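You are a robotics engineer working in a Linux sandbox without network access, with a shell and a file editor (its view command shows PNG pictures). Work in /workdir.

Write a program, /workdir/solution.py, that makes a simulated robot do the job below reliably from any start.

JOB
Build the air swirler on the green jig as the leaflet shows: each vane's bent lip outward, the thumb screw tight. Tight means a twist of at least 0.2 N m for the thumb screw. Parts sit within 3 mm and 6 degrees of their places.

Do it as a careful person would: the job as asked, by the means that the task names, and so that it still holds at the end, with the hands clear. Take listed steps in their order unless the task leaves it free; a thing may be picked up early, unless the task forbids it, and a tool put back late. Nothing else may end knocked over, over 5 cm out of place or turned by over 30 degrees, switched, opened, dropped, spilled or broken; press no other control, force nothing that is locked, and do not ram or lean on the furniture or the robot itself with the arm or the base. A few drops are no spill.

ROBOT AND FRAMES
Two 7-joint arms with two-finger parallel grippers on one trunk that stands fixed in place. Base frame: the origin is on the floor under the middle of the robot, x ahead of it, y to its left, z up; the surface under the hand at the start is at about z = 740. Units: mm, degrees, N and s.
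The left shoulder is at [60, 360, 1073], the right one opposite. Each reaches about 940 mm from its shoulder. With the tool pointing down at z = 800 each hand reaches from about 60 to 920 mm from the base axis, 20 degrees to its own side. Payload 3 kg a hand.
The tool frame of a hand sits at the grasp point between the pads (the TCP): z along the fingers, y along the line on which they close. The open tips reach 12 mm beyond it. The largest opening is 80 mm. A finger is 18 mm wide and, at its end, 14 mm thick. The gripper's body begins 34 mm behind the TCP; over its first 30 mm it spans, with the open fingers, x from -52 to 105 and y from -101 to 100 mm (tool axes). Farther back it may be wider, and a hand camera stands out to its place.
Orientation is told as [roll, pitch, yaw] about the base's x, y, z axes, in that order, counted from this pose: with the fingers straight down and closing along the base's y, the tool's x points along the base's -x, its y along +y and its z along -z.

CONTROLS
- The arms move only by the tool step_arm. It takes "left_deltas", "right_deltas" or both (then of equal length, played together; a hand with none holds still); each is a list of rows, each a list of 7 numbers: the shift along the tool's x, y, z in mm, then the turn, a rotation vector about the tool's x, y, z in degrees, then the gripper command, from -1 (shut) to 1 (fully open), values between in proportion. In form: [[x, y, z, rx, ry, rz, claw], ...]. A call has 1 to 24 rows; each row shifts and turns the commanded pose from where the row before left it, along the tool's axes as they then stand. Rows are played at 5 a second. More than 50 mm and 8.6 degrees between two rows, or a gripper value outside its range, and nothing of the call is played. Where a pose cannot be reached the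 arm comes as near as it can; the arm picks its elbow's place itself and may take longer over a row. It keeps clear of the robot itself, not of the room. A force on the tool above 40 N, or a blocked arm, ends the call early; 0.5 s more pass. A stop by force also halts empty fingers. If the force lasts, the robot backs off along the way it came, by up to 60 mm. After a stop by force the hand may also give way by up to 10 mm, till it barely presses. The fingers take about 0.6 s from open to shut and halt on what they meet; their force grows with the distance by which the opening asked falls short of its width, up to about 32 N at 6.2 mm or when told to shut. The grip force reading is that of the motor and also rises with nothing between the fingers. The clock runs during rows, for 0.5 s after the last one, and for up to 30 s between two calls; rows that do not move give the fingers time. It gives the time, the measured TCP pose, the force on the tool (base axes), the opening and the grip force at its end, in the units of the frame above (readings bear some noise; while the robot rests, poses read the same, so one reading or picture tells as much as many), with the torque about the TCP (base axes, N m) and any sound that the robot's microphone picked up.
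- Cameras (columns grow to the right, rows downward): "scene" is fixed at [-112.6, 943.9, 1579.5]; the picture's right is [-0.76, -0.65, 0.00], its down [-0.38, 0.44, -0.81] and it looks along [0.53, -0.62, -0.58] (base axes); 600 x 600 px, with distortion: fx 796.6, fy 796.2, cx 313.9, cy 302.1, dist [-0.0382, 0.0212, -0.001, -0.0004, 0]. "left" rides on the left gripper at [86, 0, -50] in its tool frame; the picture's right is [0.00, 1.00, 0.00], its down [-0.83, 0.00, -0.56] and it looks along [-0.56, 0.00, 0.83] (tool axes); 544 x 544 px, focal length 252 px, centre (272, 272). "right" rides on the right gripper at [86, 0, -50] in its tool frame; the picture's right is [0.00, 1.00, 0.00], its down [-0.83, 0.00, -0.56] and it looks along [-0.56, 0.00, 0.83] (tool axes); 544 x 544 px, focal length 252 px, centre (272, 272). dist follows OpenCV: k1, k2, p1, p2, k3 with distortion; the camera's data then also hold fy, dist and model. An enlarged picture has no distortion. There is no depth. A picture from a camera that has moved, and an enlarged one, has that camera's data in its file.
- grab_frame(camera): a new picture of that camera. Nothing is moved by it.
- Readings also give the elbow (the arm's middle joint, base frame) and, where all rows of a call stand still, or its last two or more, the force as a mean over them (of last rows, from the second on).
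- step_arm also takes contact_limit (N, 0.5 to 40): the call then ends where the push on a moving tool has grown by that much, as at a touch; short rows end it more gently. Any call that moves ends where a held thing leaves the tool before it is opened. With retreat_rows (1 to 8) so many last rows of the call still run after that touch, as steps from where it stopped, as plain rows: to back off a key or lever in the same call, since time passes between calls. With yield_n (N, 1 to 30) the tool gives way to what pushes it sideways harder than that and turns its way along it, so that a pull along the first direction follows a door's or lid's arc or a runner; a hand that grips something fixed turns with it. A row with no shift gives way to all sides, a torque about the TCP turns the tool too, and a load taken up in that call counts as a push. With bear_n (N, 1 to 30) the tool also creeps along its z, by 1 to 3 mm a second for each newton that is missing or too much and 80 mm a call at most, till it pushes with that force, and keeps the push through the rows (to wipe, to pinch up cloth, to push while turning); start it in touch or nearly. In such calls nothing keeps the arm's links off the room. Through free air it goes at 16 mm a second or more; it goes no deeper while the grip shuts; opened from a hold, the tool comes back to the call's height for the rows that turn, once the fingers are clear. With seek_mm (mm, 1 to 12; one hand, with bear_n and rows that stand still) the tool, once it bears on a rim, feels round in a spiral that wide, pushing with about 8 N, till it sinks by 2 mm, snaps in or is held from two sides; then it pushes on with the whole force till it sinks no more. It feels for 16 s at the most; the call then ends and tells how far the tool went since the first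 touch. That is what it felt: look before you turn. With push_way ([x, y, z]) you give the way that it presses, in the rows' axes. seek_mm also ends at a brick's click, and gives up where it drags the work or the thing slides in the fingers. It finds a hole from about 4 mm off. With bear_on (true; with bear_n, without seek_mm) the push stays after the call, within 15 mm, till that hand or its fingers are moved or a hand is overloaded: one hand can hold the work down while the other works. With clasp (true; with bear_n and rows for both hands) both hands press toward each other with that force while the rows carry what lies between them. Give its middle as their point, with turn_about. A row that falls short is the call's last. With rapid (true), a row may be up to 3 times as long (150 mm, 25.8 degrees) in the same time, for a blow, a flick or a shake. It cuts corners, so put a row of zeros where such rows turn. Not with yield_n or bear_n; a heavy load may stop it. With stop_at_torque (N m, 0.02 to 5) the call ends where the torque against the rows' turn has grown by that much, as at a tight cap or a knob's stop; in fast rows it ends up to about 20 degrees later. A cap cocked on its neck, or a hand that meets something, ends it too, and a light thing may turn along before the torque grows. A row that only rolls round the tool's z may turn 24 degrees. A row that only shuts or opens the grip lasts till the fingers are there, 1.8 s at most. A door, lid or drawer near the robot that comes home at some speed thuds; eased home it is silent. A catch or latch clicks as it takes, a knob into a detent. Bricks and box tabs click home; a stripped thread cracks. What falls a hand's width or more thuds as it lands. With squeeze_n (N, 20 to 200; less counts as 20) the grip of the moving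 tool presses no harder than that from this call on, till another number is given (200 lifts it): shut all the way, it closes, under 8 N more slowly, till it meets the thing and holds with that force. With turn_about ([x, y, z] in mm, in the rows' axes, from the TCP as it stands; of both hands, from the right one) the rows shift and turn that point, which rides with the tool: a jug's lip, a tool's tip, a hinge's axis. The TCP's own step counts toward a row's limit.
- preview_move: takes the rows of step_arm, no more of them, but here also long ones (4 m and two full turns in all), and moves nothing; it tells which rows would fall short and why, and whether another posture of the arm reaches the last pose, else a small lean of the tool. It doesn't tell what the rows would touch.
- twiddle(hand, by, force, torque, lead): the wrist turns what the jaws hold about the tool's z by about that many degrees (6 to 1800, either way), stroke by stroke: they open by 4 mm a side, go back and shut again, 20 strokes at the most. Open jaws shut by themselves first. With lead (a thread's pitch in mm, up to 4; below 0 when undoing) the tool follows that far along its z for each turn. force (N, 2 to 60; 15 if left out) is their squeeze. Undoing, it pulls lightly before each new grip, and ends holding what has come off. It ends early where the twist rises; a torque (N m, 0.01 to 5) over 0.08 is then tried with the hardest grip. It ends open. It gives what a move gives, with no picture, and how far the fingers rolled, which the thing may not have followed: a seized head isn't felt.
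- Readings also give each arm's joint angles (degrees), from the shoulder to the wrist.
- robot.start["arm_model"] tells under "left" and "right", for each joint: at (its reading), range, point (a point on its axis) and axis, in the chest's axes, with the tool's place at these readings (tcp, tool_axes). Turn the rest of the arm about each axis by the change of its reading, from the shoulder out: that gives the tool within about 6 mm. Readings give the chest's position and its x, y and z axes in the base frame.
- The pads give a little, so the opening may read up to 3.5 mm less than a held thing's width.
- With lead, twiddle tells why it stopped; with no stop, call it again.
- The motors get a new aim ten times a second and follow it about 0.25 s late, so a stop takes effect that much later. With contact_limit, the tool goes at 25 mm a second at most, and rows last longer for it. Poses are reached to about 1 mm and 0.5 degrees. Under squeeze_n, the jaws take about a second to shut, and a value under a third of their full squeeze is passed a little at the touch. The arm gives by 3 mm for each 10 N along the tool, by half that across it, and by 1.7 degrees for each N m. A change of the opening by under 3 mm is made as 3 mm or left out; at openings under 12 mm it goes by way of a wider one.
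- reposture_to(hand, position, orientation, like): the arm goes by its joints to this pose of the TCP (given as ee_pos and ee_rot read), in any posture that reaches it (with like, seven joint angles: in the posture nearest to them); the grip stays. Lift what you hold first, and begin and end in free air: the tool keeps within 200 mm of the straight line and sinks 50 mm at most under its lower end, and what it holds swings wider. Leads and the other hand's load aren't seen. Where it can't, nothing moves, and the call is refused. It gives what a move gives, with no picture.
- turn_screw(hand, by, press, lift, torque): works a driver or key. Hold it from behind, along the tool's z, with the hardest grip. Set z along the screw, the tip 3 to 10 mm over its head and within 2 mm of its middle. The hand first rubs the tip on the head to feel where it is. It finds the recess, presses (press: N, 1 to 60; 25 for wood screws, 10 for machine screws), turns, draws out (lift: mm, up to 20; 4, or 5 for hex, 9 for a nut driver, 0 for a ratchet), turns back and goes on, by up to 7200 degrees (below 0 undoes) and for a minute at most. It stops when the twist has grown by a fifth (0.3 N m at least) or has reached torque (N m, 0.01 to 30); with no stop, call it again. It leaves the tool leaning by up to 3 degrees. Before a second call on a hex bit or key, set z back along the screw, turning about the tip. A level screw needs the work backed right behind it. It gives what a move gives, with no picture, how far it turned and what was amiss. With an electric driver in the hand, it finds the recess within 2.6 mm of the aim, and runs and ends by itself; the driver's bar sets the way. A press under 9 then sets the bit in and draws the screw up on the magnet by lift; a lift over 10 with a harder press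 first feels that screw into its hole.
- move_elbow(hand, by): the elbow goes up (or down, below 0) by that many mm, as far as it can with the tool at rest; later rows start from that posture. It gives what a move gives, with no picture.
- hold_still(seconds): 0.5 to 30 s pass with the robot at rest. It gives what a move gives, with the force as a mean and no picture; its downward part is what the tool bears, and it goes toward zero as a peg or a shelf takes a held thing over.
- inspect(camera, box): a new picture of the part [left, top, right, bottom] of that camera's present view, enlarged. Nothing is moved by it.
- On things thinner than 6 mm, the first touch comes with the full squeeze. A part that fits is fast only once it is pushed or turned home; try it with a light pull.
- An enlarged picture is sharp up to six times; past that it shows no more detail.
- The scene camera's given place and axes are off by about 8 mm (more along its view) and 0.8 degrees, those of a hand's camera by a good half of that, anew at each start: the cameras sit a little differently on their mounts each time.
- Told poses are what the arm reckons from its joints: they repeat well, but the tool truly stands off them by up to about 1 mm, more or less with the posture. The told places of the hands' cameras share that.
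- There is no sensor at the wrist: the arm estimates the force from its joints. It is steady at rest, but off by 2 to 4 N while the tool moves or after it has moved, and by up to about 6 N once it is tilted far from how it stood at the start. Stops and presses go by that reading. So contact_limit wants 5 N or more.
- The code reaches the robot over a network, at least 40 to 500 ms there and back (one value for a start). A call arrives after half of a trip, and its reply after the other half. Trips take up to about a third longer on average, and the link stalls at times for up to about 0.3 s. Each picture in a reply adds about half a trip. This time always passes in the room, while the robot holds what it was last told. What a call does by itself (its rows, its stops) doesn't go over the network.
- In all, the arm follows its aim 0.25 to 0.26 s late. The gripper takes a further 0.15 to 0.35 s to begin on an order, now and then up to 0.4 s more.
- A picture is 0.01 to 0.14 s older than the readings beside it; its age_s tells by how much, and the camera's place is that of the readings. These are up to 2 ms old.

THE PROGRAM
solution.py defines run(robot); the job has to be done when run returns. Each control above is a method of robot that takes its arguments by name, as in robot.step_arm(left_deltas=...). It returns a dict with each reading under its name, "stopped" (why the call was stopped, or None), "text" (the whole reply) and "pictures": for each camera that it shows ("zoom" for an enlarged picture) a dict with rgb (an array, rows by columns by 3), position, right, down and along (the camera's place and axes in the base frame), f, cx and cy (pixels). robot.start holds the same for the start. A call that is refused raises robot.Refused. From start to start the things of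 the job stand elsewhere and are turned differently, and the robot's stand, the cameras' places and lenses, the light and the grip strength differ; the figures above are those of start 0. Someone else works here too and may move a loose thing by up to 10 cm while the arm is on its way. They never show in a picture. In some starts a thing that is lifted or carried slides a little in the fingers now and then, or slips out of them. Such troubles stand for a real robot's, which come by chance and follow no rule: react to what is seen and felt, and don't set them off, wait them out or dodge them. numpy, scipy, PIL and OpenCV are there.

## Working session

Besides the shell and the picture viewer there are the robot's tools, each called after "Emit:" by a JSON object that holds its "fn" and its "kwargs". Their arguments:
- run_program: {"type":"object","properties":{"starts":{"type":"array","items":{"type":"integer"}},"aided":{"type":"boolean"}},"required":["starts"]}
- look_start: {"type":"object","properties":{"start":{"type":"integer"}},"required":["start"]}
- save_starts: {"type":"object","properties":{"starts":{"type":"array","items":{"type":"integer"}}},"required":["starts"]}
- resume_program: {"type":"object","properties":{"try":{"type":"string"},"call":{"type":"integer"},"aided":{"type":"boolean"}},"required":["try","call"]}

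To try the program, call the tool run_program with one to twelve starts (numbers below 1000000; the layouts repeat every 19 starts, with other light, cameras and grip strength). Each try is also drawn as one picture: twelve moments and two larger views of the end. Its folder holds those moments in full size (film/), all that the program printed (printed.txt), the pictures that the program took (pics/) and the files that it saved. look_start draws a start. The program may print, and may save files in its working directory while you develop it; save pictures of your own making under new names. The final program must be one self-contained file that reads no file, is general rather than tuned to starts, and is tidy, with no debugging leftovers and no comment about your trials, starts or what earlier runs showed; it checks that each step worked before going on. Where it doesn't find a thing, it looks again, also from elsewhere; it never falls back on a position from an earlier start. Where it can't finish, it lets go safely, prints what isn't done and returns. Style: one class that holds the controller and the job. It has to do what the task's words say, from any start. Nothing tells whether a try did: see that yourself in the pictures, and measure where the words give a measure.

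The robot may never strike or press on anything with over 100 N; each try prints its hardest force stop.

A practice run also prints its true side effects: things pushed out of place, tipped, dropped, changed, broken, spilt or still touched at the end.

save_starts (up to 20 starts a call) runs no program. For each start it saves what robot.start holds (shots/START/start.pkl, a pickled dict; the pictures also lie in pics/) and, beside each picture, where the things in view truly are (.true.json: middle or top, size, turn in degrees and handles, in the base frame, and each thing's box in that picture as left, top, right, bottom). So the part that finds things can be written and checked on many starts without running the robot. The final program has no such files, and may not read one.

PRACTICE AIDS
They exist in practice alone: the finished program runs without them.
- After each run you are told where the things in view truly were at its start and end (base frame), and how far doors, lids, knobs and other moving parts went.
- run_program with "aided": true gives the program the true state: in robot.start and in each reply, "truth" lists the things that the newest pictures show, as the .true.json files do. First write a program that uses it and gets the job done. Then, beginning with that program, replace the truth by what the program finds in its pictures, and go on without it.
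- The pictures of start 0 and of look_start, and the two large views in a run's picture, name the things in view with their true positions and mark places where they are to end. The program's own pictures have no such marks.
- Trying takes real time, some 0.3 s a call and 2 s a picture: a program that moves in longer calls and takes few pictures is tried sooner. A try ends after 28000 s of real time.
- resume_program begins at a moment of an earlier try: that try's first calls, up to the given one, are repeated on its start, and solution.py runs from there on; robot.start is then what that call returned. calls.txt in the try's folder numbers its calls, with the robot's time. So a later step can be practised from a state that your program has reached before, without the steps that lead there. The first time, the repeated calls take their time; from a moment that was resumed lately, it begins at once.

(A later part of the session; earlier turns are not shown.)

```bash
cd /workdir; cat src/10_models.py src/12_grips.py; cat src/50_job.py
```

```text
# -------------------------------------------------------------------- the things
# Each has its origin under its middle, but a vane at the root of its lower tab, with x toward the lip,
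# and the screw in the middle of its head, with x toward the tip.

TABLE = 740.0
PLATE_SLOTS = [turn(z=18 + 60 * k) @ shift(41.28, 0, 10) @ turn(z=52) for k in range(6)]
COMB_SLOTS = [shift(36.1 * (k - 2.5), 0, 11) @ turn(z=90) for k in range(6)]
VANE_SOLIDS = [
    solid(corners([-14.85, 12.3], [-1.5, 1.5], [0, 35.6])),
    solid(placed(shift(12.26) @ turn(z=32.1), corners([0, 11.1], [-1.5, 1.5], [0, 35.6]))),
    solid(corners([-5.05, 5.05], [-1.5, 1.5], [35.6, 40.7]), corners([-3.9, 3.9], [-0.45, 0.45], [43.0])),
    solid(corners([-10, 10], [-1.5, 1.5], [-6.1, 0]), corners([-9.2, 9.2], [-0.7, 0.7], [-7.4]))]
TO_TIP = turn(y=90)
SCREW_SOLIDS = [lathed(*profile, at=TO_TIP) for profile in (
    [(13.1, -6.5), (14, -5.7), (14, 5.2), (13.3, 6.15)], [(7.85, 5.9), (7.85, 15.4)],
    [(3.8, 15), (3.8, 35.4), (2.3, 37.5)])]
MODELS = {
    "jig": shape(
        [solid(corners([-70.4, 70.4], [-75.5, 75.5], [0, 9.3]), corners([-67.9, 67.9], [-73, 73], [11.9])),
         *[lathed((3.5, 12), (3.5, 19), (2.15, 21.4), at=shift(y=y), sides=12) for y in (-56.3, 56.3)]],
        *[carried(shift(x, y), circle(4.49, 12.25, 16, 1)) for x in (-61.3, 61.3) for y in (-66.33, 66.33)],
        *[carried(shift(y=y), circle(2.15, 21.43, 8, 1)) for y in (-56.3, 56.3)],
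        oblong(140.76, 150.94, 9.3, (10, 10), 0), grain=15),
    "back plate": shape(
        [lathed((65.5, 0), (65.5, 10)), lathed((13.1, 10), (13.1, 46.5)), lathed((9, 46), (9, 62), (7.2, 65.5))],
        circle(65.5, 10, 90, 1), circle(4.31, 63.8, 12, -1),
        sixfold(carried(shift(56.39), circle(3.95, 10, 14, -1)),
                carried(PLATE_SLOTS[0], oblong(21.0, 3.68, 0, (5, 1), -1))), grain=8),
    "shroud plate": shape(
        [lathed((65.45, 0), (65.45, 2.3)), lathed((15, 2.3), (15, 14))],
        circle(65.45, 2.3, 90, 1), circle(9.55, 12.17, 20, -1),
        sixfold(carried(turn(z=2.04) @ shift(24.15), circle(5.39, 2.3, 12, -1)),
                carried(PLATE_SLOTS[0], oblong(12.86, 5.03, -7.7, (4, 2), -1))), grain=8),
    "comb": shape([solid(corners([-108.4, 108.4], [-26.25, 26.25], [0, 11]))],
                  oblong(216.8, 52.5, 11, (45, 16), 1), grain=12),
    "vane": shape(VANE_SOLIDS, creases(VANE_SOLIDS, 1.0), grain=4),
    "flame cone": shape([lathed((14.6, 5), (24.13, 11.9), (24.13, 21.15)), lathed((14.6, 0), (14.6, 5.1))],
                        circle(24.13, 21.15, 60, 0), circle(22, 21.15, 50, 0), outline=0, axis=2),
    "thumb screw": shape(SCREW_SOLIDS, carried(TO_TIP, circle(14, -5.7, 50, 1)), tint="warm", outline=1, axis=0),
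    "held screw": shape(SCREW_SOLIDS, *[carried(TO_TIP, circle(*rim, 0)) for rim in (
        (13.0, -6.45, 60), (13.4, 6.25, 60), (7.95, 6.25, 40), (7.95, 15.4, 40))], outline=0, axis=0),
    "swirler": shape([lathed((68, 12), (68, 64)), lathed((26, 64), (26, 96))], grain=12),
    "block": shape([solid(corners([-22, 22], [-22, 22], [0, 29]))], oblong(44, 44, 29, (14, 14), 1), grain=12),
    "leaflet": shape(
        [solid(corners([0, 193], [-210, 210], [0]), corners([0], [-210, 210], [4]),
               corners([193], [-210, 210], [268]))],
        line([0, -205, 4], [0, 205, 4], 60, [1, 0, 1]),
        *[line([0, y, 4], [58, y, 83], 14, [0, -y, 0]) for y in (-210, 210)], grain=60)}


@functools.lru_cache(maxsize=64)
def gripper(opening):
    """The hand in the tool frame, at an opening."""
    half = opening / 2
    fingers = []
    for side in (-1, 1):
        def band(x, inner, outer, z):
            return corners([-x, x], [side * (half + inner), side * (half + outer)], [z])
        fingers += [solid(band(9.2, 0, 14.5, -6), band(9.2, 0, 14.5, 9.5), band(7, 0, 14.5, 12)),
                    solid(band(9.2, 8, 15, -6), band(12, 17, 27, -24), band(12, 17, 28, -36))]
    body = [solid(corners([-30, 30], [-102, 102], [-100, -33])), solid(corners([-54, 90], [-24, 24], [-100, -70])),
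            solid(corners([-54, -25], [-24, 24], [-70, -43])),
            solid(placed(MOUNT, corners([-25, 25], [-23, 23], [-27, 1]))), lathed((52, -280), (52, -100), sides=12)]
    model = shape(fingers + body, grain=40)
    model.points = np.vstack([skin(fingers, 3.0), skin(body[:4], 9.0), skin(body[4:], 25.0)])
    model.in_view = shape(fingers + body[:1], grain=40)
    return model


def finger_marks(opening):
    """The edges that show on the fingers, in the frame in which the hand's camera is told to sit."""
    marks = []
    for side in (-1, 1):
        def edge(start, end, count, brighter):
            start, end = [(x, side * (opening / 2 + y), z) for x, y, z in (start, end)]
            return line(start, end, count, np.multiply(brighter, [1, side, 1]))
        marks += [edge((9.23, 9.43, -4), (9.23, 9.43, 7.5), 12, (0, 1, 0)),
                  edge((7.15, 2, 10.65), (7.15, 8, 10.65), 5, (0, 0, 1)),
                  edge((7.15, 10.6, 10.65), (7.15, 13.2, 10.65), 3, (0, 0, -1)),
                  edge((9.13, 14.45, -4), (9.13, 14.37, 7.5), 10, (0, -1, 0)),
                  edge((-7, 8.03, -6.64), (7, 8.03, -6.64), 10, (0, 1, 0)),
                  edge((-8.7, 1.5, -6.04), (-8.7, 7, -6.04), 6, (-1, 0, 0)),
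                  edge((9.83, 16.84, -9), (9.83, 22.79, -18), 8, (0, -1, 0)),
                  edge((-9.01, 8.95, -8), (-9.01, 13.2, -16), 8, (0, 1, 0))]
    marks = carried(inv(MOUNT), np.vstack(marks))
    return SimpleNamespace(solids=[], marks=marks, tint="light", outline=None, axis=None)


def grips(point, spins, tilts, width, opening, floor=-math.inf, within=np.eye(4), dip=0.0, cost=0.0):
    """Ways to hold a thing: the tool's poses in its frame, with the pads' middle at a point or raised off a floor.

    The point and the floor are told within a frame on the thing. With a dip the fingers feel their way further down.
    """
    found = []
    for spin, tilt in itertools.product(spins, tilts):
        pose = shift(*point) @ turn(z=spin) @ DOWN @ turn(y=tilt) @ shift(z=-3.25)
        lowest = placed(pose, [[-7, 0, 12], [7, 0, 12], [-9.2, 0, 9.5], [9.2, 0, 9.5]])[:, 2].min()
        found.append(SimpleNamespace(pose=within @ shift(z=max(0.0, floor - lowest)) @ pose, width=width,
                                     opening=opening, dip=dip, cost=cost))
    return found


def edge_grips(lying, places):
    """Ways to pinch a vane that lies in this pose by its edges, at places along the x axis."""
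    points, found = placed(lying, MODELS["vane"].points), []
    for x in places:
        across, floor = points[np.abs(points[:, 0] - x) < 8, 1], points[:, 2].min()
        found += grips((x, (across.min() + across.max()) / 2, floor), (0, 180), (0, 12, -12, 24, -24, 36, -36),
                       np.ptp(across), round(np.ptp(across) + 7), floor + 2.4, inv(lying), dip=7)
    return found


VANES = [f"vane {k + 1}" for k in range(6)]
ALL_ROUND = range(0, 360, 15)
LEANS = (0, 15, -15, 22, -22, 30, -30, 37, 45)
LIP_UP, LIP_DOWN = shift(z=1.5) @ turn(x=90), shift(z=3.8) @ turn(x=-90) @ turn(z=-9)
UPSIDE_DOWN = shift(z=21.15) @ turn(x=180)

# The grips by which the parts go into their seats, and those by which the screw is turned.
GRIPS = {
    "back plate": grips((0, 0, 35.8), ALL_ROUND, (0, 10, -10, 20, -20, 30), 26.2, 46),
    "shroud plate": grips((0, 0, 12), ALL_ROUND, (0, 10, -10, 20), 30, 48, floor=3.9),
    "flame cone": grips((0, 0, 16.5), ALL_ROUND, LEANS, 48.3, 64),
    "thumb screw": grips((0, 0, 0), (180,), (45, 55), 28, 42),
    **dict.fromkeys(VANES, [
        grip for spin, way in ((0, 1), (180, -1))
        for tilts, x, z, cost in (((-28,), 6, 41, 200), ((-16,), 2, 35, 0), ((-8,), 0.3, 32, 0),
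                                  ((-32, -24, 0, 8, 16, 24, 32, 40), -1.5, 29.5, 0))
        for grip in grips((x, 0, z), [spin], np.multiply(way, tilts), 3, 15, cost=cost)])}
TURNING_GRIPS = grips((0, 0, 4.5), ALL_ROUND, (0,), 28, 42) + grips((0, 0, 4.5), ALL_ROUND, (4.5,), 28, 42, cost=100)

# The grips for parts that lie awkwardly, and the poses in which parts rest on the table.
LOOSE_GRIPS = {
    "back plate": GRIPS["back plate"],
    "shroud plate": GRIPS["shroud plate"],
    "flame cone": (GRIPS["flame cone"] + grips((0, 0, 18), np.arange(0, 360, 5), (34, 38, 42), 48.3, 60)
                   + grips((0, 0, 5), ALL_ROUND, LEANS + (-45,), 48.3, 60, 2.4, inv(UPSIDE_DOWN))),
    "thumb screw": [grip for roll in range(0, 360, 30) for grip in (
        grips((0, 0, 0), (0, 180), LEANS, 28, 40, within=turn(x=roll))
        + grips((15.5, 0, 0), (90, 270), (0, 15, -15), 44, 58, within=turn(x=roll))
        + grips((7.5, 0, 0), (0,), (45,), 28, 40, within=turn(x=roll))
        + grips((7.5, 0, 0), (180,), (-45,), 28, 40, within=turn(x=roll)))]
    + grips((0, 0, 1), (12, -12, 24, -24, 168, -168, 156, -156), LEANS, 30.4, 44, cost=25)
    + grips((15.5, 0, 0), (90, 270), LEANS[3:], 44, 58),
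    **dict.fromkeys(VANES, [grip for lying in (LIP_UP, LIP_DOWN) for grip in (
        edge_grips(turn(z=90 * np.sign(lying[2, 1])) @ lying, (6, 12, 18, 28)) + edge_grips(lying, (0, 20.5)))])}
RESTS = {
    "back plate": [np.eye(4)], "shroud plate": [np.eye(4)], "flame cone": [np.eye(4), UPSIDE_DOWN],
    "thumb screw": [shift(z=13.7) @ turn(x=roll) for roll in range(0, 360, 30)],
    **dict.fromkeys(VANES, [LIP_UP, LIP_DOWN])}

# Where a part goes: what it sits on and its possible poses there; and from how high that guides it.
SEATS = {
    "back plate": [("jig", shift(z=12) @ turn(z=30 + 60 * k)) for k in range(6)],
    "shroud plate": [("back plate", shift(z=47.3) @ turn(z=60 * k)) for k in range(6)],
    "flame cone": [("shroud plate", shift(z=13.7) @ turn(z=spin)) for spin in ALL_ROUND],
    "thumb screw": [("flame cone", shift(z=36.2) @ turn(z=spin) @ TO_TIP) for spin in ALL_ROUND],
    **dict.fromkeys(VANES, [("comb", slot @ turn(z=spin)) for slot in COMB_SLOTS for spin in (0, 180)]
                    + [("back plate", slot) for slot in PLATE_SLOTS])}
ENTRY = {"back plate": 9.5, "shroud plate": 18.2, "flame cone": 4.5, "thumb screw": 14.5, **dict.fromkeys(VANES, 7.4)}
SWAYS = [shift(z=-5) @ turn(x=angle) @ shift(z=5) for angle in (0, 4, -4)]
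THREAD_LEAD, THREAD_TRAVEL = 1.25, 7.7
TWIST, TIGHT = 0.35, 0.25
MOST_STEPS, MOST_REPEATS = 200, 8

STANDOFF = shift(z=-75)
HIGH = 1050.0
PARKED = {"left": shift(700, 380, HIGH) @ DOWN, "right": shift(700, -380, HIGH) @ DOWN}
OUT_OF_SIGHT = shift(z=-500)
LOOKOUTS = [(hand, shift(x, y, HIGH) @ DOWN) for hand, x, y in (
    ("left", 520, 380), ("left", 720, 380), ("left", 720, 110), ("left", 520, 110),
    ("right", 520, -330), ("right", 720, -330), ("right", 720, -90), ("right", 520, -90))]
MORE_LOOKOUTS = [(hand, shift(x, side * y, HIGH) @ turn(z=side * yaw) @ DOWN)
                 for x, y, yaw in ((400, 240, 0), (780, 230, 0), (620, 0, 60), (620, 420, -70), (620, 520, 0))
                 for hand, side in (("left", 1), ("right", -1))]
VIEWPOINTS = [shift(x, y, 205) @ turn(y=-pitch) @ DOWN for x, y, pitch in (
    (-70, 0, 0), (0, 140, 0), (70, 0, 0), (0, -140, 0), (-70, 130, 0), (-70, -130, 0), (20, 0, 20), (0, 140, 20),
    (0, -140, 20), (-140, 0, 20), (-110, 150, 20), (-110, -150, 20))]

    # ---------------------------------------------------------------- bringing a part to its seat

    def bring(self, name):
        """Makes one move that takes a loose part to its seat or nearer to that; False if none is to be had."""
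        seats = self.free_seats(name)
        plan = self.plan(name, GRIPS[name], seats)
        if plan:
            hand, grip, base, relative = plan
            self.take(hand, name, grip)
            self.seat(hand, name, base, relative)
            return True
        plan = self.plan_regrip(name, seats)
        if plan:
            (giver, giving), (taker, taking, base, relative) = plan
            self.take(giver, name, giving)
            self.hand_over(giver, name, taking)
            self.seat(taker, name, base, relative)
            return True
        plan = self.plan_laying(name, seats)
        if plan:
            hand, grip, _, pose = plan
            self.take(hand, name, grip)
            self.lay(hand, name, pose)
        return plan is not None

    def plan_regrip(self, name, seats):
        """A hand-over for a part that lies on the wrong side; a vane goes back to the comb if it can."""
        if name in VANES:
            return (self.plan_hand_over(name, [seat for seat in seats if seat[0] == "comb"])
                    or self.plan_hand_over(name, [seat for seat in seats if seat[0] != "comb"]))
        if name == "flame cone" and self.pose(name)[2, 2] < 0.7:
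            return self.plan_hand_over(name, seats[::3])
        return None

    def plan_laying(self, name, seats):
        """A way to lay a part on a free spot from which it can be brought to its seat."""
        place, holds = self.place[name], list(itertools.islice(self.holds(name, LOOSE_GRIPS[name]), 40))
        spots = self.free_spots(np.array([560, self.pose(name)[1, 3] / 3]), self.models[name].radius + 20, name)
        yaws = (0, 45, -45, 90, -90, 135, -135, 180)
        for spot, yaw in itertools.product(itertools.islice(spots, 40 * bool(holds)), yaws):
            rests = [(None, shift(*spot) @ turn(z=yaw) @ rest) for rest in RESTS[name]]
            plan = next(self.deliveries(name, holds, rests), None)
            if plan:
                self.settle(name, plan[3])
                good = self.plan(name, GRIPS[name], seats) or self.plan_regrip(name, seats)
                self.place[name] = place
                if good:
                    return plan
        return None

    def obstacle(self, name):
        """A loose part that lies in the way of this one's seat, or None."""
        base, relative = SEATS[name][0]
        room = [(self.models[name], shift(z=height) @ self.pose(base) @ relative) for height in (0, 15, 30)]
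        return next((other for other in self.on(None) if other in SEATS and other != name
                     and not self.clear(placed(self.pose(other), self.models[other].points), room, 1, 0)), None)

    def fetch_early(self):
        """Lays out nearer those parts from which the swirler, once built, would bar the hands."""
        for name in ("shroud plate", "flame cone", "thumb screw"):
            self.place["swirler"] = "jig", np.eye(4)
            barred = len(list(itertools.islice(self.holds(name, LOOSE_GRIPS[name]), 2))) < 2
            del self.place["swirler"]
            if barred and self.move_away(name):
                return
        self.checked.add("reach")

    # ---------------------------------------------------------------- the vanes

    def plan_relay(self):
        """A vane in the comb and the moves, each a (hand, grip, base, slot, sway), that fill the hardest free slot."""
        slots, ways = SEATS[VANES[0]], GRIPS[VANES[0]]
        spots = np.array([(self.pose(base) @ slot)[:3, 3] for base, slot in slots])
        same = norm(spots[:, None] - spots, axis=-1) < 1
        holder = {i: name for i, (base, slot) in enumerate(slots) for name in self.on(base)
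                  if np.allclose(self.place[name][1], slot)}
        taken, on_plate = same[list(holder)].any(0), np.array([base != "comb" for base, _ in slots])
        sources = [i for i in holder if not on_plate[i]]
        arriving = np.array([[[grip.cost + self.strain(hand, self.pose(base) @ slot @ grip.pose) for grip in ways]
                              for hand in HANDS] for base, slot in slots])
        leaving, sways = arriving + 60 + 300 * on_plate[:, None, None], {}
        while True:
            hops = leaving[:, None] + arriving[None]
            hop = np.where(taken & ~same, math.inf, hops.min(axis=(2, 3)))
            total, before = shortest_path(np.where(np.isfinite(hop), hop, 0), return_predecessors=True)
            relays = []
            for target in np.flatnonzero(on_plate & ~taken):
                source, chain = min(sources, key=lambda i: total[i, target], default=None), [target]
                if source is not None and total[source, target] < math.inf:
                    while chain[0] != source:
                        chain.insert(0, before[source, chain[0]])
                    uses = [(i, *np.unravel_index(hops[a, b].argmin(), arriving.shape[1:]))
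                            for a, b in zip(chain, chain[1:]) for i in (a, b)]
                    relays.append((total[source, target], uses))
            if not relays:
                return None, []
            fresh = {use for _, uses in relays for use in uses} - set(sways)
            if not fresh:
                _, uses = max(relays)
                return holder[uses[0][0]], [(HANDS[h], ways[g], *slots[i], sways[i, h, g]) for i, h, g in uses[1::2]]
            for i, h, g in fresh:
                sway = sways[i, h, g] = self.sway(HANDS[h], *slots[i], ways[g])
                if sway is not SWAYS[0]:
                    leaving[i, h, g] = math.inf
                    arriving[i, h, g] += math.inf if sway is None else 150

    def sway(self, hand, base, slot, grip):
        """How a vane must lean within a slot's play for the hand to reach it there; None if that doesn't help."""
        for sway in SWAYS if base == "back plate" else SWAYS[:1]:
            if self.workable(hand, self.pose(base) @ slot @ sway @ grip.pose, grip, self.things(), 30):
                return sway
        return None

    def move_comb_vane(self):
        """Takes a vane from the comb to the back plate, by way of other slots if need be; False if none can go."""
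        name, moves = self.plan_relay()
        for hand, grip, base, slot, sway in moves:
            if name in self.lost:
                break
            self.take(hand, name, grip)
            self.seat(hand, name, base, slot, sway)
        return bool(moves)

    def unseat_vane(self, near):
        """Takes the seated vane that is nearest to a point back to the comb; False if none can be moved."""
        seated = [name for name in self.on("back plate") if name in VANES]
        for name in sorted(seated, key=lambda name: norm(self.pose(name)[:3, 3] - near)):
            plan = self.plan(name, GRIPS[name], [seat for seat in self.free_seats(name) if seat[0] == "comb"])
            if plan:
                hand, grip, base, slot = plan
                self.take(hand, name, grip)
                self.seat(hand, name, base, slot)
                return True
        return False

    def make_room(self, name):
        """Frees a fallen part: by moving it away, clearing the comb, drawing it away or unseating a vane."""
        points = placed(self.pose(name), self.models[name].points)
        racked = [(self.models[vane], self.pose(vane)) for vane in self.on("comb")]
        if name in VANES:
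            freed = (not self.clear(points, racked, 25, 0) and self.move_comb_vane()
                     or self.drag(name) or self.unseat_vane(points.mean(0)))
        else:
            freed = self.move_away(name) or self.drag(name)
        if not freed:
            raise RuntimeError(f"no hand can bring the {name} to its seat")
        if name in self.place:
            self.lose(name)

    def check_vanes(self):
        """Looks at all six vanes before the shroud hides them."""
        plate = self.pose("back plate")
        if norm((self.pose("shroud plate") - plate)[:2, 3]) < 135:
            return self.make_room("shroud plate")
        stands = [(hand, shift(*plate[:2, 3], TABLE) @ pose) for pose in VIEWPOINTS[2:] for hand in HANDS]
        hand, pose = next(stand for stand in stands if self.reaches(*stand, 8))
        self.travel_open(hand, pose, 80)
        view = self.close_up(hand, "back plate", *VANES)
        for name in VANES:
            self.check_seated(view, name)
        self.checked.add("vanes")

    # ---------------------------------------------------------------- the screw

    def tighten(self):
        """Turns the screw down from above till it resists with well over the twist that counts as tight."""
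        name = "thumb screw"
        head = shift(*self.pose(name)[:3, 3])
        options = sorted(itertools.product(HANDS, TURNING_GRIPS),
                         key=lambda option: option[1].cost + self.strain(option[0], head @ option[1].pose))
        hand, grip = next(((hand, grip) for hand, grip in options
                           if self.workable(hand, head @ grip.pose, grip, self.things(), 0)), (None, None))
        if hand is None:
            raise RuntimeError("no hand can turn the thumb screw")
        self.travel_open(hand, head @ grip.pose @ STANDOFF, grip.opening)
        self.sighting(self.close_up(hand, name, "flame cone"), "flame cone", 2)
        goal = shift(*self.pose(name)[:3, 3]) @ grip.pose
        trim = self.line_up(hand, [goal @ shift(z=-back) for back in (24, 16)], [0, 0, 0], 0.5)
        seat = SEATS[name][0][1]
        sunk, twist = (seat - self.place[name][1])[2, 3], 0.0
        goal = shift(z=sunk) @ goal
        for _ in range(7):
            if trim is None or twist >= TIGHT or not self.ease(hand, trim @ goal @ shift(z=sunk), 5, 10):
                break
            reply = self.call("twiddle", hand=hand, by=1400, force=15, torque=TWIST, lead=THREAD_LEAD)
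            self.aim[hand] = self.tool(hand)
            sunk = min(THREAD_TRAVEL, sunk + reply["fingers rolled"] / 360 * THREAD_LEAD)
            told = re.search(r"([\d.]+) N m", reply["stopped"] or "")
            twist = float(told[1]) if told else TWIST * ("torque asked" in (reply["stopped"] or ""))
            self.set_opening(hand, grip.opening, rest=0)
        self.move(hand, shift(z=25) @ self.aim[hand], stride=9, rest=0)
        self.move(hand, goal @ STANDOFF)
        view = self.close_up(hand, name, "flame cone")
        cone = self.sighting(view, "flame cone", 2)
        cone = self.pose("flame cone") if cone is None else cone
        seen, quality = max((self.fit(view, name, cone @ shift(z=-down) @ seat, [0.4, 0.4, 0.8, 0.5, 0.5, 0.5])
                             for down in np.linspace(0, THREAD_TRAVEL, 4)), key=lambda fit: fit[1])
        if quality > 0.55:
            sunk = float(np.clip((seat - inv(cone) @ seen)[2, 3], 0, THREAD_TRAVEL))
        self.place[name] = "flame cone", shift(z=-sunk) @ seat
        if quality < 0.4 and twist < TIGHT:
            self.lose(name)
        if twist < TIGHT or sunk < THREAD_TRAVEL - 2.5:
            raise RuntimeError("the thumb screw is not down and tight")
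        self.checked.add("tight")

    # ---------------------------------------------------------------- the job

    def prepare(self):
        for hand in HANDS:
            self.move(hand, shift(z=max(0.0, HIGH - self.aim[hand][2, 3])) @ self.aim[hand], rest=0)
            self.park(hand)
        for hand in HANDS:
            self.calibrate(hand)
        self.survey()

    def undone(self):
        """What is still to do, in the leaflet's order."""
        parts = ["back plate", *VANES, "shroud plate", "flame cone", "thumb screw"]
        return ([name for name in parts if name not in self.on(SEATS[name][-1][0])]
                + ["tightening"] * ("tight" not in self.checked))

    def clear_hands(self):
        """After a setback: sets down what a hand still holds, and lifts the empty hands off the work."""
        for hand in HANDS:
            for name in self.on(hand):
                self.set_aside(hand, name, self.pose(name)[:3, 3])
            if self.aim[hand][2, 3] < TABLE + 150:
                self.move(hand, shift(z=50) @ self.aim[hand], stride=15, rest=0)

    def next_step(self):
        """Does the one thing that comes next, given what is known."""
        name = self.undone()[0]
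        fallen = [vane for vane in VANES if vane in self.on(None)]
        if "survey" not in self.checked:
            self.prepare()
        elif "comb" not in self.checked:
            self.find_comb()
        elif self.lost:
            if set(self.lost) - set(VANES):
                self.checked.discard("vanes")
            self.locate(next(reversed(self.lost)))
        elif "reach" not in self.checked:
            self.fetch_early()
        elif name in VANES:
            self.checked.discard("vanes")
            if fallen and not any(self.bring(vane) for vane in fallen):
                self.make_room(fallen[0])
            elif not fallen and not self.move_comb_vane():
                raise RuntimeError("no hand can bring a vane to its slot")
        elif name == "shroud plate" and "vanes" not in self.checked:
            self.check_vanes()
        elif name == "tightening":
            self.tighten()
        elif self.obstacle(name):
            self.make_room(self.obstacle(name))
        elif not self.bring(name):
            self.make_room(name)

    def attempt(self, *actions):
        """Carries out actions in turn; gives the trouble that cut them short, or None."""
        try:
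            for action in actions:
                action()
        except Exception as trouble:
            return str(trouble) or repr(trouble)
        return None

    def build(self):
        """Works step by step, and takes up the work anew after each setback for as long as that gets it further."""
        trouble, setbacks, fewest = None, collections.Counter(), math.inf
        for _ in range(MOST_STEPS):
            if len(self.undone()) < fewest:
                setbacks, fewest = collections.Counter(), len(self.undone())
            if not fewest or setbacks[trouble] >= MOST_REPEATS:
                break
            trouble = self.attempt(*[self.clear_hands] * bool(trouble), self.next_step)
            if trouble:
                setbacks[trouble] += 1
                print(f"Setback: {trouble}")
        for action in (self.clear_hands, *[functools.partial(self.park, hand) for hand in HANDS]):
            hindrance = self.attempt(action)
            if hindrance:
                print("While clearing the hands:", hindrance)
        if self.undone():
            print(f"Not done: {', '.join(self.undone())} ({trouble or 'no progress'})")
```

```bash
cd /workdir; cat src/40_handling.py
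```

```text
    # ---------------------------------------------------------------- getting about

    def hand_points(self, hand):
        """Points on the hand and on what it holds, with room for that to slide, in the tool frame."""
        lower = inv(self.tool(hand)) @ shift(z=-12)
        return np.vstack([gripper(round(self.opening(hand))).points]
                         + [placed(way @ self.pose(name), self.models[name].points)
                            for name in self.on(hand) for way in (inv(self.tool(hand)), lower)])

    def route(self, hand, goal):
        """Way points to a goal: up, over everything in the way, and down."""
        start, points, things = self.aim[hand], self.hand_points(hand), self.things(*self.on(hand))
        lowest = max(start[2, 3], goal[2, 3])
        for heights in [(start[2, 3], goal[2, 3])] + [(z, z) for z in np.arange(lowest, max(lowest, HIGH) + 50, 10)]:
            ends = []
            for end, z in zip((start, goal), heights):
                end = shift(z=z - end[2, 3]) @ end
                inward = unit((self.arm[hand].points[0] - end[:3, 3]) * [1, 1, 0])
                ends.append(shift(*inward * np.clip(3 - self.posture(hand, end)[1], 0, 40)) @ end)
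            poses = ends[:1] + self.path(hand, *ends, 14, 7)
            if min(map(lean, ends)) > 25 and any(self.posture(hand, pose)[0] is None for pose in poses[::3]):
                middle = poses[len(poses) // 2]
                ends.insert(1, shift(*middle[:3, 3]) @ turn(z=tilt_and_yaw(middle)[1]) @ DOWN)
                poses = ends[:1] + self.path(hand, *ends[:2], 14, 7) + self.path(hand, *ends[1:], 14, 7)
            if (all(self.clear(placed(pose, points), things, 7) for pose in poses)
                    and all(self.posture(hand, pose)[1] > 0.5 for pose in poses[1::3])):
                return [*ends, goal]
        raise RuntimeError(f"no free way for the {hand} hand")

    def follow_route(self, hand, goal):
        """Takes a hand to a pose through free air; False if the arm falls short of it."""
        arrived = self.move(hand, *self.route(hand, goal))
        self.check_load(hand)
        error = inv(goal) @ self.tool(hand)
        if arrived or norm(error[:3, 3]) < 3 and norm(rotation_vector(error)) < 2:
            return True
        if "force" in str(self.reading["stopped"]):
            raise RuntimeError(f"the {hand} hand met something on its way")
        return False

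    def travel(self, hand, goal, alone=True):
        """Takes a hand to a pose, with the other hand out of its way if it is to work alone."""
        if alone:
            self.park(OTHER[hand])
        for attempt in range(3):
            winding = (120 if self.on(hand) else 70, 30, -1)[attempt]
            if alone and self.winding(hand) > winding:
                self.park(hand, min(winding, 30))
            if self.follow_route(hand, goal):
                return
        raise RuntimeError(f"the {hand} hand did not get where it should")

    def travel_open(self, hand, goal, opening, alone=True):
        if abs(self.opening(hand) - opening) > 1.5:
            self.set_opening(hand, opening, rest=0)
        self.travel(hand, goal, alone)

    def winding(self, hand):
        """How far the shoulder has turned away from where it stands with the elbow up."""
        return abs(self.reading[hand + "_joint angles"][0] - self.rough_posture(hand, self.aim[hand])[0][0])

    def park(self, hand, winding=55):
        """Takes a hand to the side, and sets its joints right there if the arm has wound itself up or is stuck."""
        stuck = norm((self.aim[hand] - PARKED[hand])[:3, 3]) > 30 and not self.follow_route(hand, PARKED[hand])
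        if stuck and self.move(hand, shift(z=max(0.0, HIGH - self.aim[hand][2, 3])) @ self.aim[hand]):
            self.move(hand, shift(*(PARKED[hand] - self.aim[hand])[:3, 3]) @ self.aim[hand])
        if stuck or self.winding(hand) > winding:
            self.call("reposture_to", hand=hand, position=PARKED[hand][:3, 3].tolist(), orientation=[0, 0, 0],
                      like=self.posture(hand, PARKED[hand])[0].tolist())
            self.aim[hand] = self.tool(hand)
            self.check_load(hand)

    def check_load(self, hand):
        for name in self.on(hand):
            if self.opening(hand) < self.grip[hand].width * 0.5:
                self.misses[name, round(self.grip[hand].width)] += 1
                self.lose(name)
                raise RuntimeError(f"the {name} slipped out of the fingers")

    # ---------------------------------------------------------------- planning

    def workable(self, hand, pose, grip, things, rise):
        """Whether the open hand can come to a pose and leave it, and lift its load that high from there."""
        points = gripper(grip.opening).points
        return (all(self.clear(placed(pose @ shift(z=-back), points), things, 1.2) for back in (0, 8, 16, 28, 45, 75))
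                and all(self.reaches(hand, end) for end in (pose, shift(z=rise) @ pose, pose @ STANDOFF)))

    def holds(self, name, grips, skip=()):
        """The (cost, hand, grip) by which a thing can be taken where it is, the easiest first."""
        pose, things = self.pose(name), self.things(*skip)
        costs = [grip.cost + 6 * self.misses[name, round(grip.width)] for grip in grips]
        options = [(cost + self.strain(hand, pose @ grip.pose), hand, grip)
                   for hand in HANDS for grip, cost in zip(grips, costs)]
        return ((cost, hand, grip) for cost, hand, grip in sorted(options, key=lambda option: option[0])
                if cost < math.inf and self.workable(hand, pose @ grip.pose, grip, things, 30))

    def deliveries(self, name, holds, seats):
        """The (hand, grip, base, pose on it) by which a thing so held can be seated, the easiest first."""
        things = self.things(name)
        options = [(cost + self.strain(hand, self.pose(base) @ relative @ grip.pose), hand, grip, base, relative)
                   for cost, hand, grip in holds for base, relative in seats]
        return ((hand, grip, base, relative) for cost, hand, grip, base, relative in sorted(options, key=lambda o: o[0])
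                if cost < math.inf and self.workable(hand, self.pose(base) @ relative @ grip.pose, grip, things, 35))

    def plan(self, name, grips, seats):
        return next(self.deliveries(name, self.holds(name, grips), seats), None)

    # ---------------------------------------------------------------- taking

    def ease(self, hand, goal, stride, limit):
        """Moves straight to a goal and stops at a touch."""
        return self.move(hand, goal, stride=stride, contact_limit=limit)

    def offset(self, hand, goal, point):
        """How far a point of the tool frame is from where it would be with the tool at the goal."""
        return placed(self.tool(hand), point) - placed(goal, point)

    def line_up(self, hand, stages, point, tolerance):
        """Goes through the stages, making up for the joints' friction; gives that correction, or None at a touch."""
        trim = np.zeros(3)
        for count, stage in enumerate(stages + stages[-1:] * 3, 1):
            if not self.ease(hand, shift(*trim) @ stage, 5 if count > 1 else 20, 12):
                return None
            miss = self.offset(hand, stage, point)
            if count >= len(stages) and norm(miss[:2]) < tolerance:
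                break
            trim = np.clip(trim - np.where(np.abs(miss) > 0.2, 0.8 * miss, 0), [-3, -3, -1], [3, 3, 1])
        return shift(*trim)

    def see_base(self, view, base, span, swing):
        """Where a picture shows a thing that has seats; the comb and the cone, which move easily, must be seen."""
        seen = self.sighting(view, base, span, swing)
        if seen is None and base in ("comb", "flame cone"):
            self.misses[base] += 1
            if base == "comb":
                self.checked.discard(base)
            else:
                self.lose(base)
            raise RuntimeError(f"the {base} is not where it was")
        return self.pose(base) if seen is None else seen

    def look_before_taking(self, hand, name):
        """Where the thing is seen from the hand's present pose; it is searched for if it isn't there."""
        base, slot = self.place[name]
        if base is None:
            seen = self.sighting(self.close_up(hand, name), name)
        else:
            view = self.close_up(hand, base, name)
            start = self.see_base(view, base, 5, 4) @ slot
            seen, quality = self.fit(view, name, start, [0.5, 0.5, 0.3, 0.7, 0.5, 0.7], axes=start)
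            if quality < 0.65 and base == "comb":
                leaning, better = self.fit(view, name, start, [0.5, 0.8, 0.3, 2, 0.5, 1.5], 0, 18, 0.8,
                                           start @ shift(z=-3) @ turn(y=90), start)
                seen, quality = (leaning, better) if better > quality + 0.1 else (seen, quality)
            seen = seen if self.convincing(name, quality) else None
        if seen is None:
            self.misses[name] += 1
            self.lose(name)
            raise RuntimeError(f"the {name} is not where it was")
        return seen

    def grasp(self, hand, seen, grip):
        """Closes in on a thing from the standoff and grips it; gives its pose in the fingers, or None."""
        goal = seen @ grip.pose
        trim = self.line_up(hand, [goal @ shift(z=-back) for back in (34, 26)], [0, 0, 0], 0.6)
        if trim is None or not self.ease(hand, trim @ goal @ shift(z=-0.3 * grip.dip), 5, 10):
            self.move(hand, goal @ STANDOFF, stride=20)
            return None
        if grip.dip and not self.ease(hand, trim @ goal @ shift(z=grip.dip), 0.8, 6):
            self.move(hand, self.aim[hand] @ shift(z=0.3), rest=0)
        self.set_opening(hand, 0, rest=2)
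        if not max(grip.width - 4.5, 1.5) < self.opening(hand) < grip.width + 1.5:
            self.release(hand, grip.opening)
            return None
        self.grip[hand] = grip
        x, _, z = (inv(self.tool(hand)) @ goal)[:3, 3]
        return shift(x, 0, z) @ inv(grip.pose)

    def take(self, hand, name, grip):
        """Grips a thing and lifts it."""
        self.travel_open(hand, self.pose(name) @ grip.pose @ STANDOFF, grip.opening)
        seen = self.look_before_taking(hand, name)
        if not self.reaches(hand, seen @ grip.pose, 0):
            raise RuntimeError(f"the {name} is out of the {hand} hand's reach")
        held = self.grasp(hand, seen, grip)
        if held is None:
            self.misses[name, round(grip.width)] += 1
            self.lose(name)
            raise RuntimeError(f"the fingers did not get hold of the {name}")
        self.place[name] = hand, held
        self.move(hand, shift(z=12) @ self.aim[hand], stride=4, rest=0)
        self.check_load(hand)

    def release(self, hand, opening):
        self.set_opening(hand, opening, rest=2)
        self.move(hand, self.aim[hand] @ shift(z=-20), stride=7, rest=0)
        self.move(hand, self.aim[hand] @ shift(z=20) @ STANDOFF, stride=28)

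    def see_load(self, view, name):
        """Measures how a thing sits in the fingers, where it may have slid or swung down."""
        start, model = self.pose(name), self.models[name]
        slides = np.array([shift(z=-down) @ start for down in range(0, 34 if name == "back plate" else 20, 2)])
        if name in VANES and not self.grip[view.hand].dip:
            against = np.minimum(evidence(view, name, self.in_the_way(view, name), 0), 0)
            gains = cover(view, against, *facets(model.solids, 6000), slides)
            start = slides[gains.argmax() if gains.max() > gains[0] + 14 else 0]
            pose, quality = self.fit(view, name, start, [0.8, 0.4, 0.8, 1, 0.6, 1], axes=start)
        elif name == "thumb screw":
            pose, quality = fit_held_screw(view, start, self.in_the_way(view, name))
        else:
            pose, quality = self.fit(view, name, start, [2] * 6)
            for other in slides[2::2] if quality < 0.8 and not self.grip[view.hand].dip else []:
                other, better = self.fit(view, name, other, [2] * 6)
                pose, quality = (other, better) if better > quality + 0.12 else (pose, quality)
            if quality < 0.6:
                other, better = self.fit(view, name, start, [2] * 6, 9, 20, 1.5, view.tool @ turn(x=90))
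                pose, quality = (other, better) if better > quality + 0.12 else (pose, quality)
        self.put(name, view.hand, pose if quality > 0.5 else start)

    # ---------------------------------------------------------------- seating

    def seat(self, hand, name, base, relative, sway=np.eye(4)):
        """Lowers the held thing into its seat on a base, guided by pictures and by touch, and lets it go."""
        entry, foot = ENTRY[name], [37.6 if name == "thumb screw" else 0, 0, 0]
        for attempt in range(5):
            if attempt in (2, 4) and name in VANES:
                self.show(hand, name)
            hover = shift(z=entry + 20) @ self.pose(base) @ relative @ sway @ inv(self.place[name][1])
            self.travel(hand, hover)
            view, before = self.close_up(hand, name, base, margin=3), self.pose(name)
            self.see_load(view, name)
            if mismatch(self.models[name], before, self.pose(name))[1] > 8:
                continue
            goal = self.see_base(view, base, 3, 1.5) @ relative @ sway @ inv(self.place[name][1])
            if self.lower(hand, goal, entry, placed(self.place[name][1], foot)):
                self.place[name] = base, relative
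                self.release(hand, self.grip[hand].opening)
                return self.check_seated(self.close_up(hand, name, base), name)
            rise = max(5.0, entry + 8 - self.offset(hand, goal, [0, 0, 0])[2])
            self.move(hand, shift(z=rise) @ self.aim[hand], stride=5, rest=0)
            self.check_load(hand)
        raise RuntimeError(f"the {name} would not go into its seat")

    def lower(self, hand, goal, entry, foot):
        """Goes down to the goal, keeping a point of the tool frame on its line; True if it got there."""
        trim = self.line_up(hand, [shift(z=entry + height) @ goal for height in (7, 4.5, 2.2)], foot, 0.45)
        if trim is not None:
            self.ease(hand, trim @ shift(z=-1.2) @ goal, 1.5, 12)
        self.check_load(hand)
        if 2.8 < self.offset(hand, goal, foot)[2] < entry + 4:
            self.press(hand, 9, [self.aim[hand]] * 4, seek_mm=4)
            self.check_load(hand)
        return self.offset(hand, goal, foot)[2] < 2.8

    def press(self, hand, force, poses, **options):
        """Bears straight down with a force while the poses are played."""
        self.play(hand, poses, bear_n=force, push_way=(-self.aim[hand][2, :3]).tolist(), **options)
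        self.aim[hand] = self.tool(hand)

    def check_seated(self, view, name):
        """Counts a part as lost unless the picture shows it in its seat."""
        base, relative = self.place[name]
        expected = self.see_base(view, base, 2, 1) @ relative
        pose, quality = self.fit(view, name, expected, [1.5] * 6)
        apart, turned = mismatch(self.models[name], expected, pose)
        if quality < 0.45 or apart > 3 or turned > 4:
            print(f"Setback: the {name} does not show in its seat")
            self.lose(name)

    def lay(self, hand, name, pose):
        """Sets the held thing down on the table."""
        self.travel(hand, shift(z=24) @ pose @ inv(self.place[name][1]))
        self.see_load(self.close_up(hand, name), name)
        goal = pose @ inv(self.place[name][1])
        if self.ease(hand, shift(z=7) @ goal, 5, 10):
            self.ease(hand, shift(z=-3) @ goal, 1.2, 7)
        self.check_load(hand)
        self.settle(name, shift(*(self.pose(name) - pose)[:2, 3]) @ pose)
        self.release(hand, self.grip[hand].opening)

    def set_aside(self, hand, name, near):
        """Sets the held thing down on a free spot near a point: at rest, else tipped toward rest, else as held."""
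        held, model = self.pose(name), self.models[name]
        spots = list(itertools.islice(self.free_spots(near, model.radius + 25, name), 30))
        for attitudes in (RESTS[name], [turn(y=-22) @ rest for rest in RESTS[name]], [shift(*-held[:3, 3]) @ held]):
            rests = [shift(z=-placed(pose, model.points)[:, 2].min()) @ pose for pose in attitudes]
            for spot in spots:
                poses = [(None, shift(*spot) @ turn(z=yaw) @ rest) for rest in rests for yaw in range(0, 360, 45)]
                for _, _, _, pose in self.deliveries(name, [(0, hand, self.grip[hand])], poses):
                    self.lay(hand, name, pose)
                    return self.lose(name)
        raise RuntimeError(f"there is no room to set the {name} down")

    def move_away(self, name):
        """Takes a part by any grip and sets it down in the open; False if no hand can take it."""
        _, hand, grip = next(self.holds(name, LOOSE_GRIPS[name]), (0, None, None))
        if hand:
            self.take(hand, name, grip)
            self.set_aside(hand, name, np.array([520, self.pose(name)[1, 3]]))
        return hand is not None

    # ---------------------------------------------------------------- drawing a fallen part into the open

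    def plan_drag(self, name):
        """The hand, its pose with the shut fingertips on a part, and the level way that takes that toward free room."""
        model, things = self.models[name], self.things(name)
        points, middle = placed(self.pose(name), model.points), placed(self.pose(name), model.middle)
        tall = np.vstack([placed(where, other.points) for other, where in things])
        tall = tall[tall[:, 2] > points[:, 2].min() + 5]

        def hindrance(way):
            far = min(norm((middle + way - self.arm[hand].points[0])[:2]) for hand in HANDS)
            return 2 * max(0.0, far - 790) - norm((tall - middle - way)[:, :2], axis=1).min()

        ways = sorted(ring(28, 0, 16), key=hindrance)[:9]
        ways = ways[self.misses[name, "drag"] % 5:]
        for give, way, ahead in itertools.product((1.5, 6), ways, (0.15, 0.45)):
            spot = middle + ahead * model.radius * unit(way)
            under = points[norm((points - spot)[:, :2], axis=1) < 8, 2]
            free = all(self.clear(points + share * way + [0, 0, 2], things, -give) for share in (0.3, 0.6, 1))
            if not len(under) or not free:
                continue
            touches = grips((*spot[:2], TABLE), ALL_ROUND[::2], (0, 15, -15, 30, 38), 0, 0, under.max())
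            fall = np.array([0, 0, max(0.0, under.max() - points[:, 2].min() - 8) / 2 * (name in VANES)])
            options = [(self.strain(hand, touch.pose), hand, touch) for hand in HANDS for touch in touches]
            for cost, hand, touch in sorted(options, key=lambda option: option[0]):
                stroke = [shift(*share * (way - fall)) @ touch.pose for share in (0, 0.5, 1)]
                if cost < math.inf and all(self.workable(hand, pose, touch, things, 0) for pose in stroke):
                    return hand, touch.pose, way
        return None

    def drag(self, name):
        """Draws a part toward free room with the fingertips; False if they can't get at it."""
        plan = self.plan_drag(name)
        if plan is None:
            return False
        hand, touch, way = plan
        self.misses[name, "drag"] += 1
        self.travel_open(hand, touch @ STANDOFF, 0)
        if self.ease(hand, shift(z=4) @ touch, 12, 10):
            self.ease(hand, shift(z=-8) @ touch, 1.0, 6)
        start = self.aim[hand]
        self.press(hand, 7, [start] * 2 + self.path(hand, start, shift(*way) @ start, 1.8, 8))
        self.move(hand, self.aim[hand] @ STANDOFF, stride=15)
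        self.put(name, None, shift(*way) @ self.pose(name))
        return True

    # ---------------------------------------------------------------- from hand to hand

    def meeting(self, name, holds):
        """A pose of a thing in free air at which both hands reach the poses on it that they are given."""
        down = unit(holds["left"][:3, 2] + holds["right"][:3, 2])
        across = unit(holds["right"][:3, 2] - holds["left"][:3, 2])
        between = inv(frame(np.cross(down, across), across, -down, self.models[name].middle))
        spots = [*itertools.islice(self.free_spots(np.array([540, 0]), 45, name), 1), np.array([540, 0, TABLE])]
        for spot, yaw, pitch in itertools.product(spots, (0, 25, -25), (0, -20)):
            pose = shift(*spot[:2], 915) @ turn(z=yaw) @ turn(y=pitch) @ between
            if all(self.reaches(hand, pose @ hold @ shift(z=-back), 20)
                   for hand, hold in holds.items() for back in (0, 170)):
                return pose
        return None

    def hands_fit(self, hold, giving, taking, margin):
        """Whether a second hand can grip a thing that one holds from this pose on it, and the first can then leave."""
        giver = gripper(giving.opening)
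        points = placed(taking.pose, gripper(taking.opening).points)
        return (angle_between(hold[:3, 2], taking.pose[:3, 2]) < 135
                and self.clear(placed(inv(taking.pose), placed(hold, gripper(round(giving.width)).points)),
                               [(gripper(taking.opening), shift(z=-back)) for back in (0, 20, 50)], margin, -math.inf)
                and self.clear(points, [(giver, hold @ shift(z=-back)) for back in (0, 20, 50)], margin, -math.inf))

    def plan_hand_over(self, name, seats):
        """The (hand, grip) that takes a thing, and the other hand's (hand, grip, base, pose on it) that seats it."""
        holds = list(itertools.islice(self.holds(name, LOOSE_GRIPS[name]), 60))
        for taker in sorted({OTHER[hand] for _, hand, _ in holds}):
            tried = set()
            for delivery in self.deliveries(name, [(grip.cost, taker, grip) for grip in GRIPS[name]], seats):
                taking = delivery[1]
                if id(taking) in tried:
                    continue
                tried.add(id(taking))
                for _, giver, giving in holds:
                    if (giver != taker and self.hands_fit(giving.pose, giving, taking, 4)
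                            and self.meeting(name, {giver: giving.pose, taker: taking.pose}) is not None):
                        return (giver, giving), delivery
        return None

    def meet(self, hand, name, other_pose, opening):
        """Holds a thing out, and brings the other hand to the standoff of a pose on it."""
        other = OTHER[hand]
        meeting = self.meeting(name, {hand: inv(self.place[name][1]), other: other_pose})
        if meeting is None:
            raise RuntimeError("the hands cannot meet")
        self.travel(hand, meeting @ inv(self.place[name][1]))
        self.see_load(self.close_up(hand, name), name)
        self.travel_open(other, self.pose(name) @ other_pose @ shift(z=-170), opening, alone=False)
        self.move(other, self.pose(name) @ other_pose @ STANDOFF, stride=25)

    def part_hands(self, hand):
        self.move(hand, self.aim[hand] @ shift(z=-95), rest=0)
        self.park(hand)

    def hand_over(self, giver, name, grip):
        taker = OTHER[giver]
        self.meet(giver, name, grip.pose, grip.opening)
        self.set_opening(giver, 0, rest=0)
        held = None
        if (self.opening(giver) > self.grip[giver].width / 2
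                and self.hands_fit(inv(self.place[name][1]), self.grip[giver], grip, 0.5)):
            seen, quality = self.fit(self.close_up(taker, name), name, self.pose(name), [1.5] * 3 + [0.7] * 3,
                                     span=3, step=1, plane=self.tool(taker))
            held = self.grasp(taker, seen if quality > 0.45 else self.pose(name), grip)
        if held is None:
            self.part_hands(taker)
            self.check_load(giver)
            raise RuntimeError(f"the {name} could not be handed over")
        self.place[name] = taker, held
        self.release(giver, self.grip[giver].opening + 4)
        self.part_hands(giver)
        self.set_opening(taker, 0, rest=0)
        self.check_load(taker)

    def show(self, hand, name):
        """Measures how a vane sits in the fingers with the other hand's camera, which sees its face."""
        other, hold = OTHER[hand], inv(self.place[name][1])
        faces = [shift(z=10) @ inv(lying) @ turn(z=spin) @ DOWN for lying in (LIP_UP, LIP_DOWN) for spin in (90, -90)]
        face = next((face for face in faces if placed(face, [86, 0, 0])[2] < 0
                     and self.meeting(name, {hand: hold, other: face}) is not None), None)
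        if face is None:
            return
        self.meet(hand, name, face, 80)
        start = self.pose(name)
        pose, quality = self.fit(self.close_up(other, name, margin=20), name, start, [3, 0.7, 3, 0.5, 4, 0.5],
                                 16, 30, 1.5, start @ shift(z=30) @ turn(x=90), start)
        if quality > 0.5:
            self.put(name, hand, pose)
        self.part_hands(other)
```

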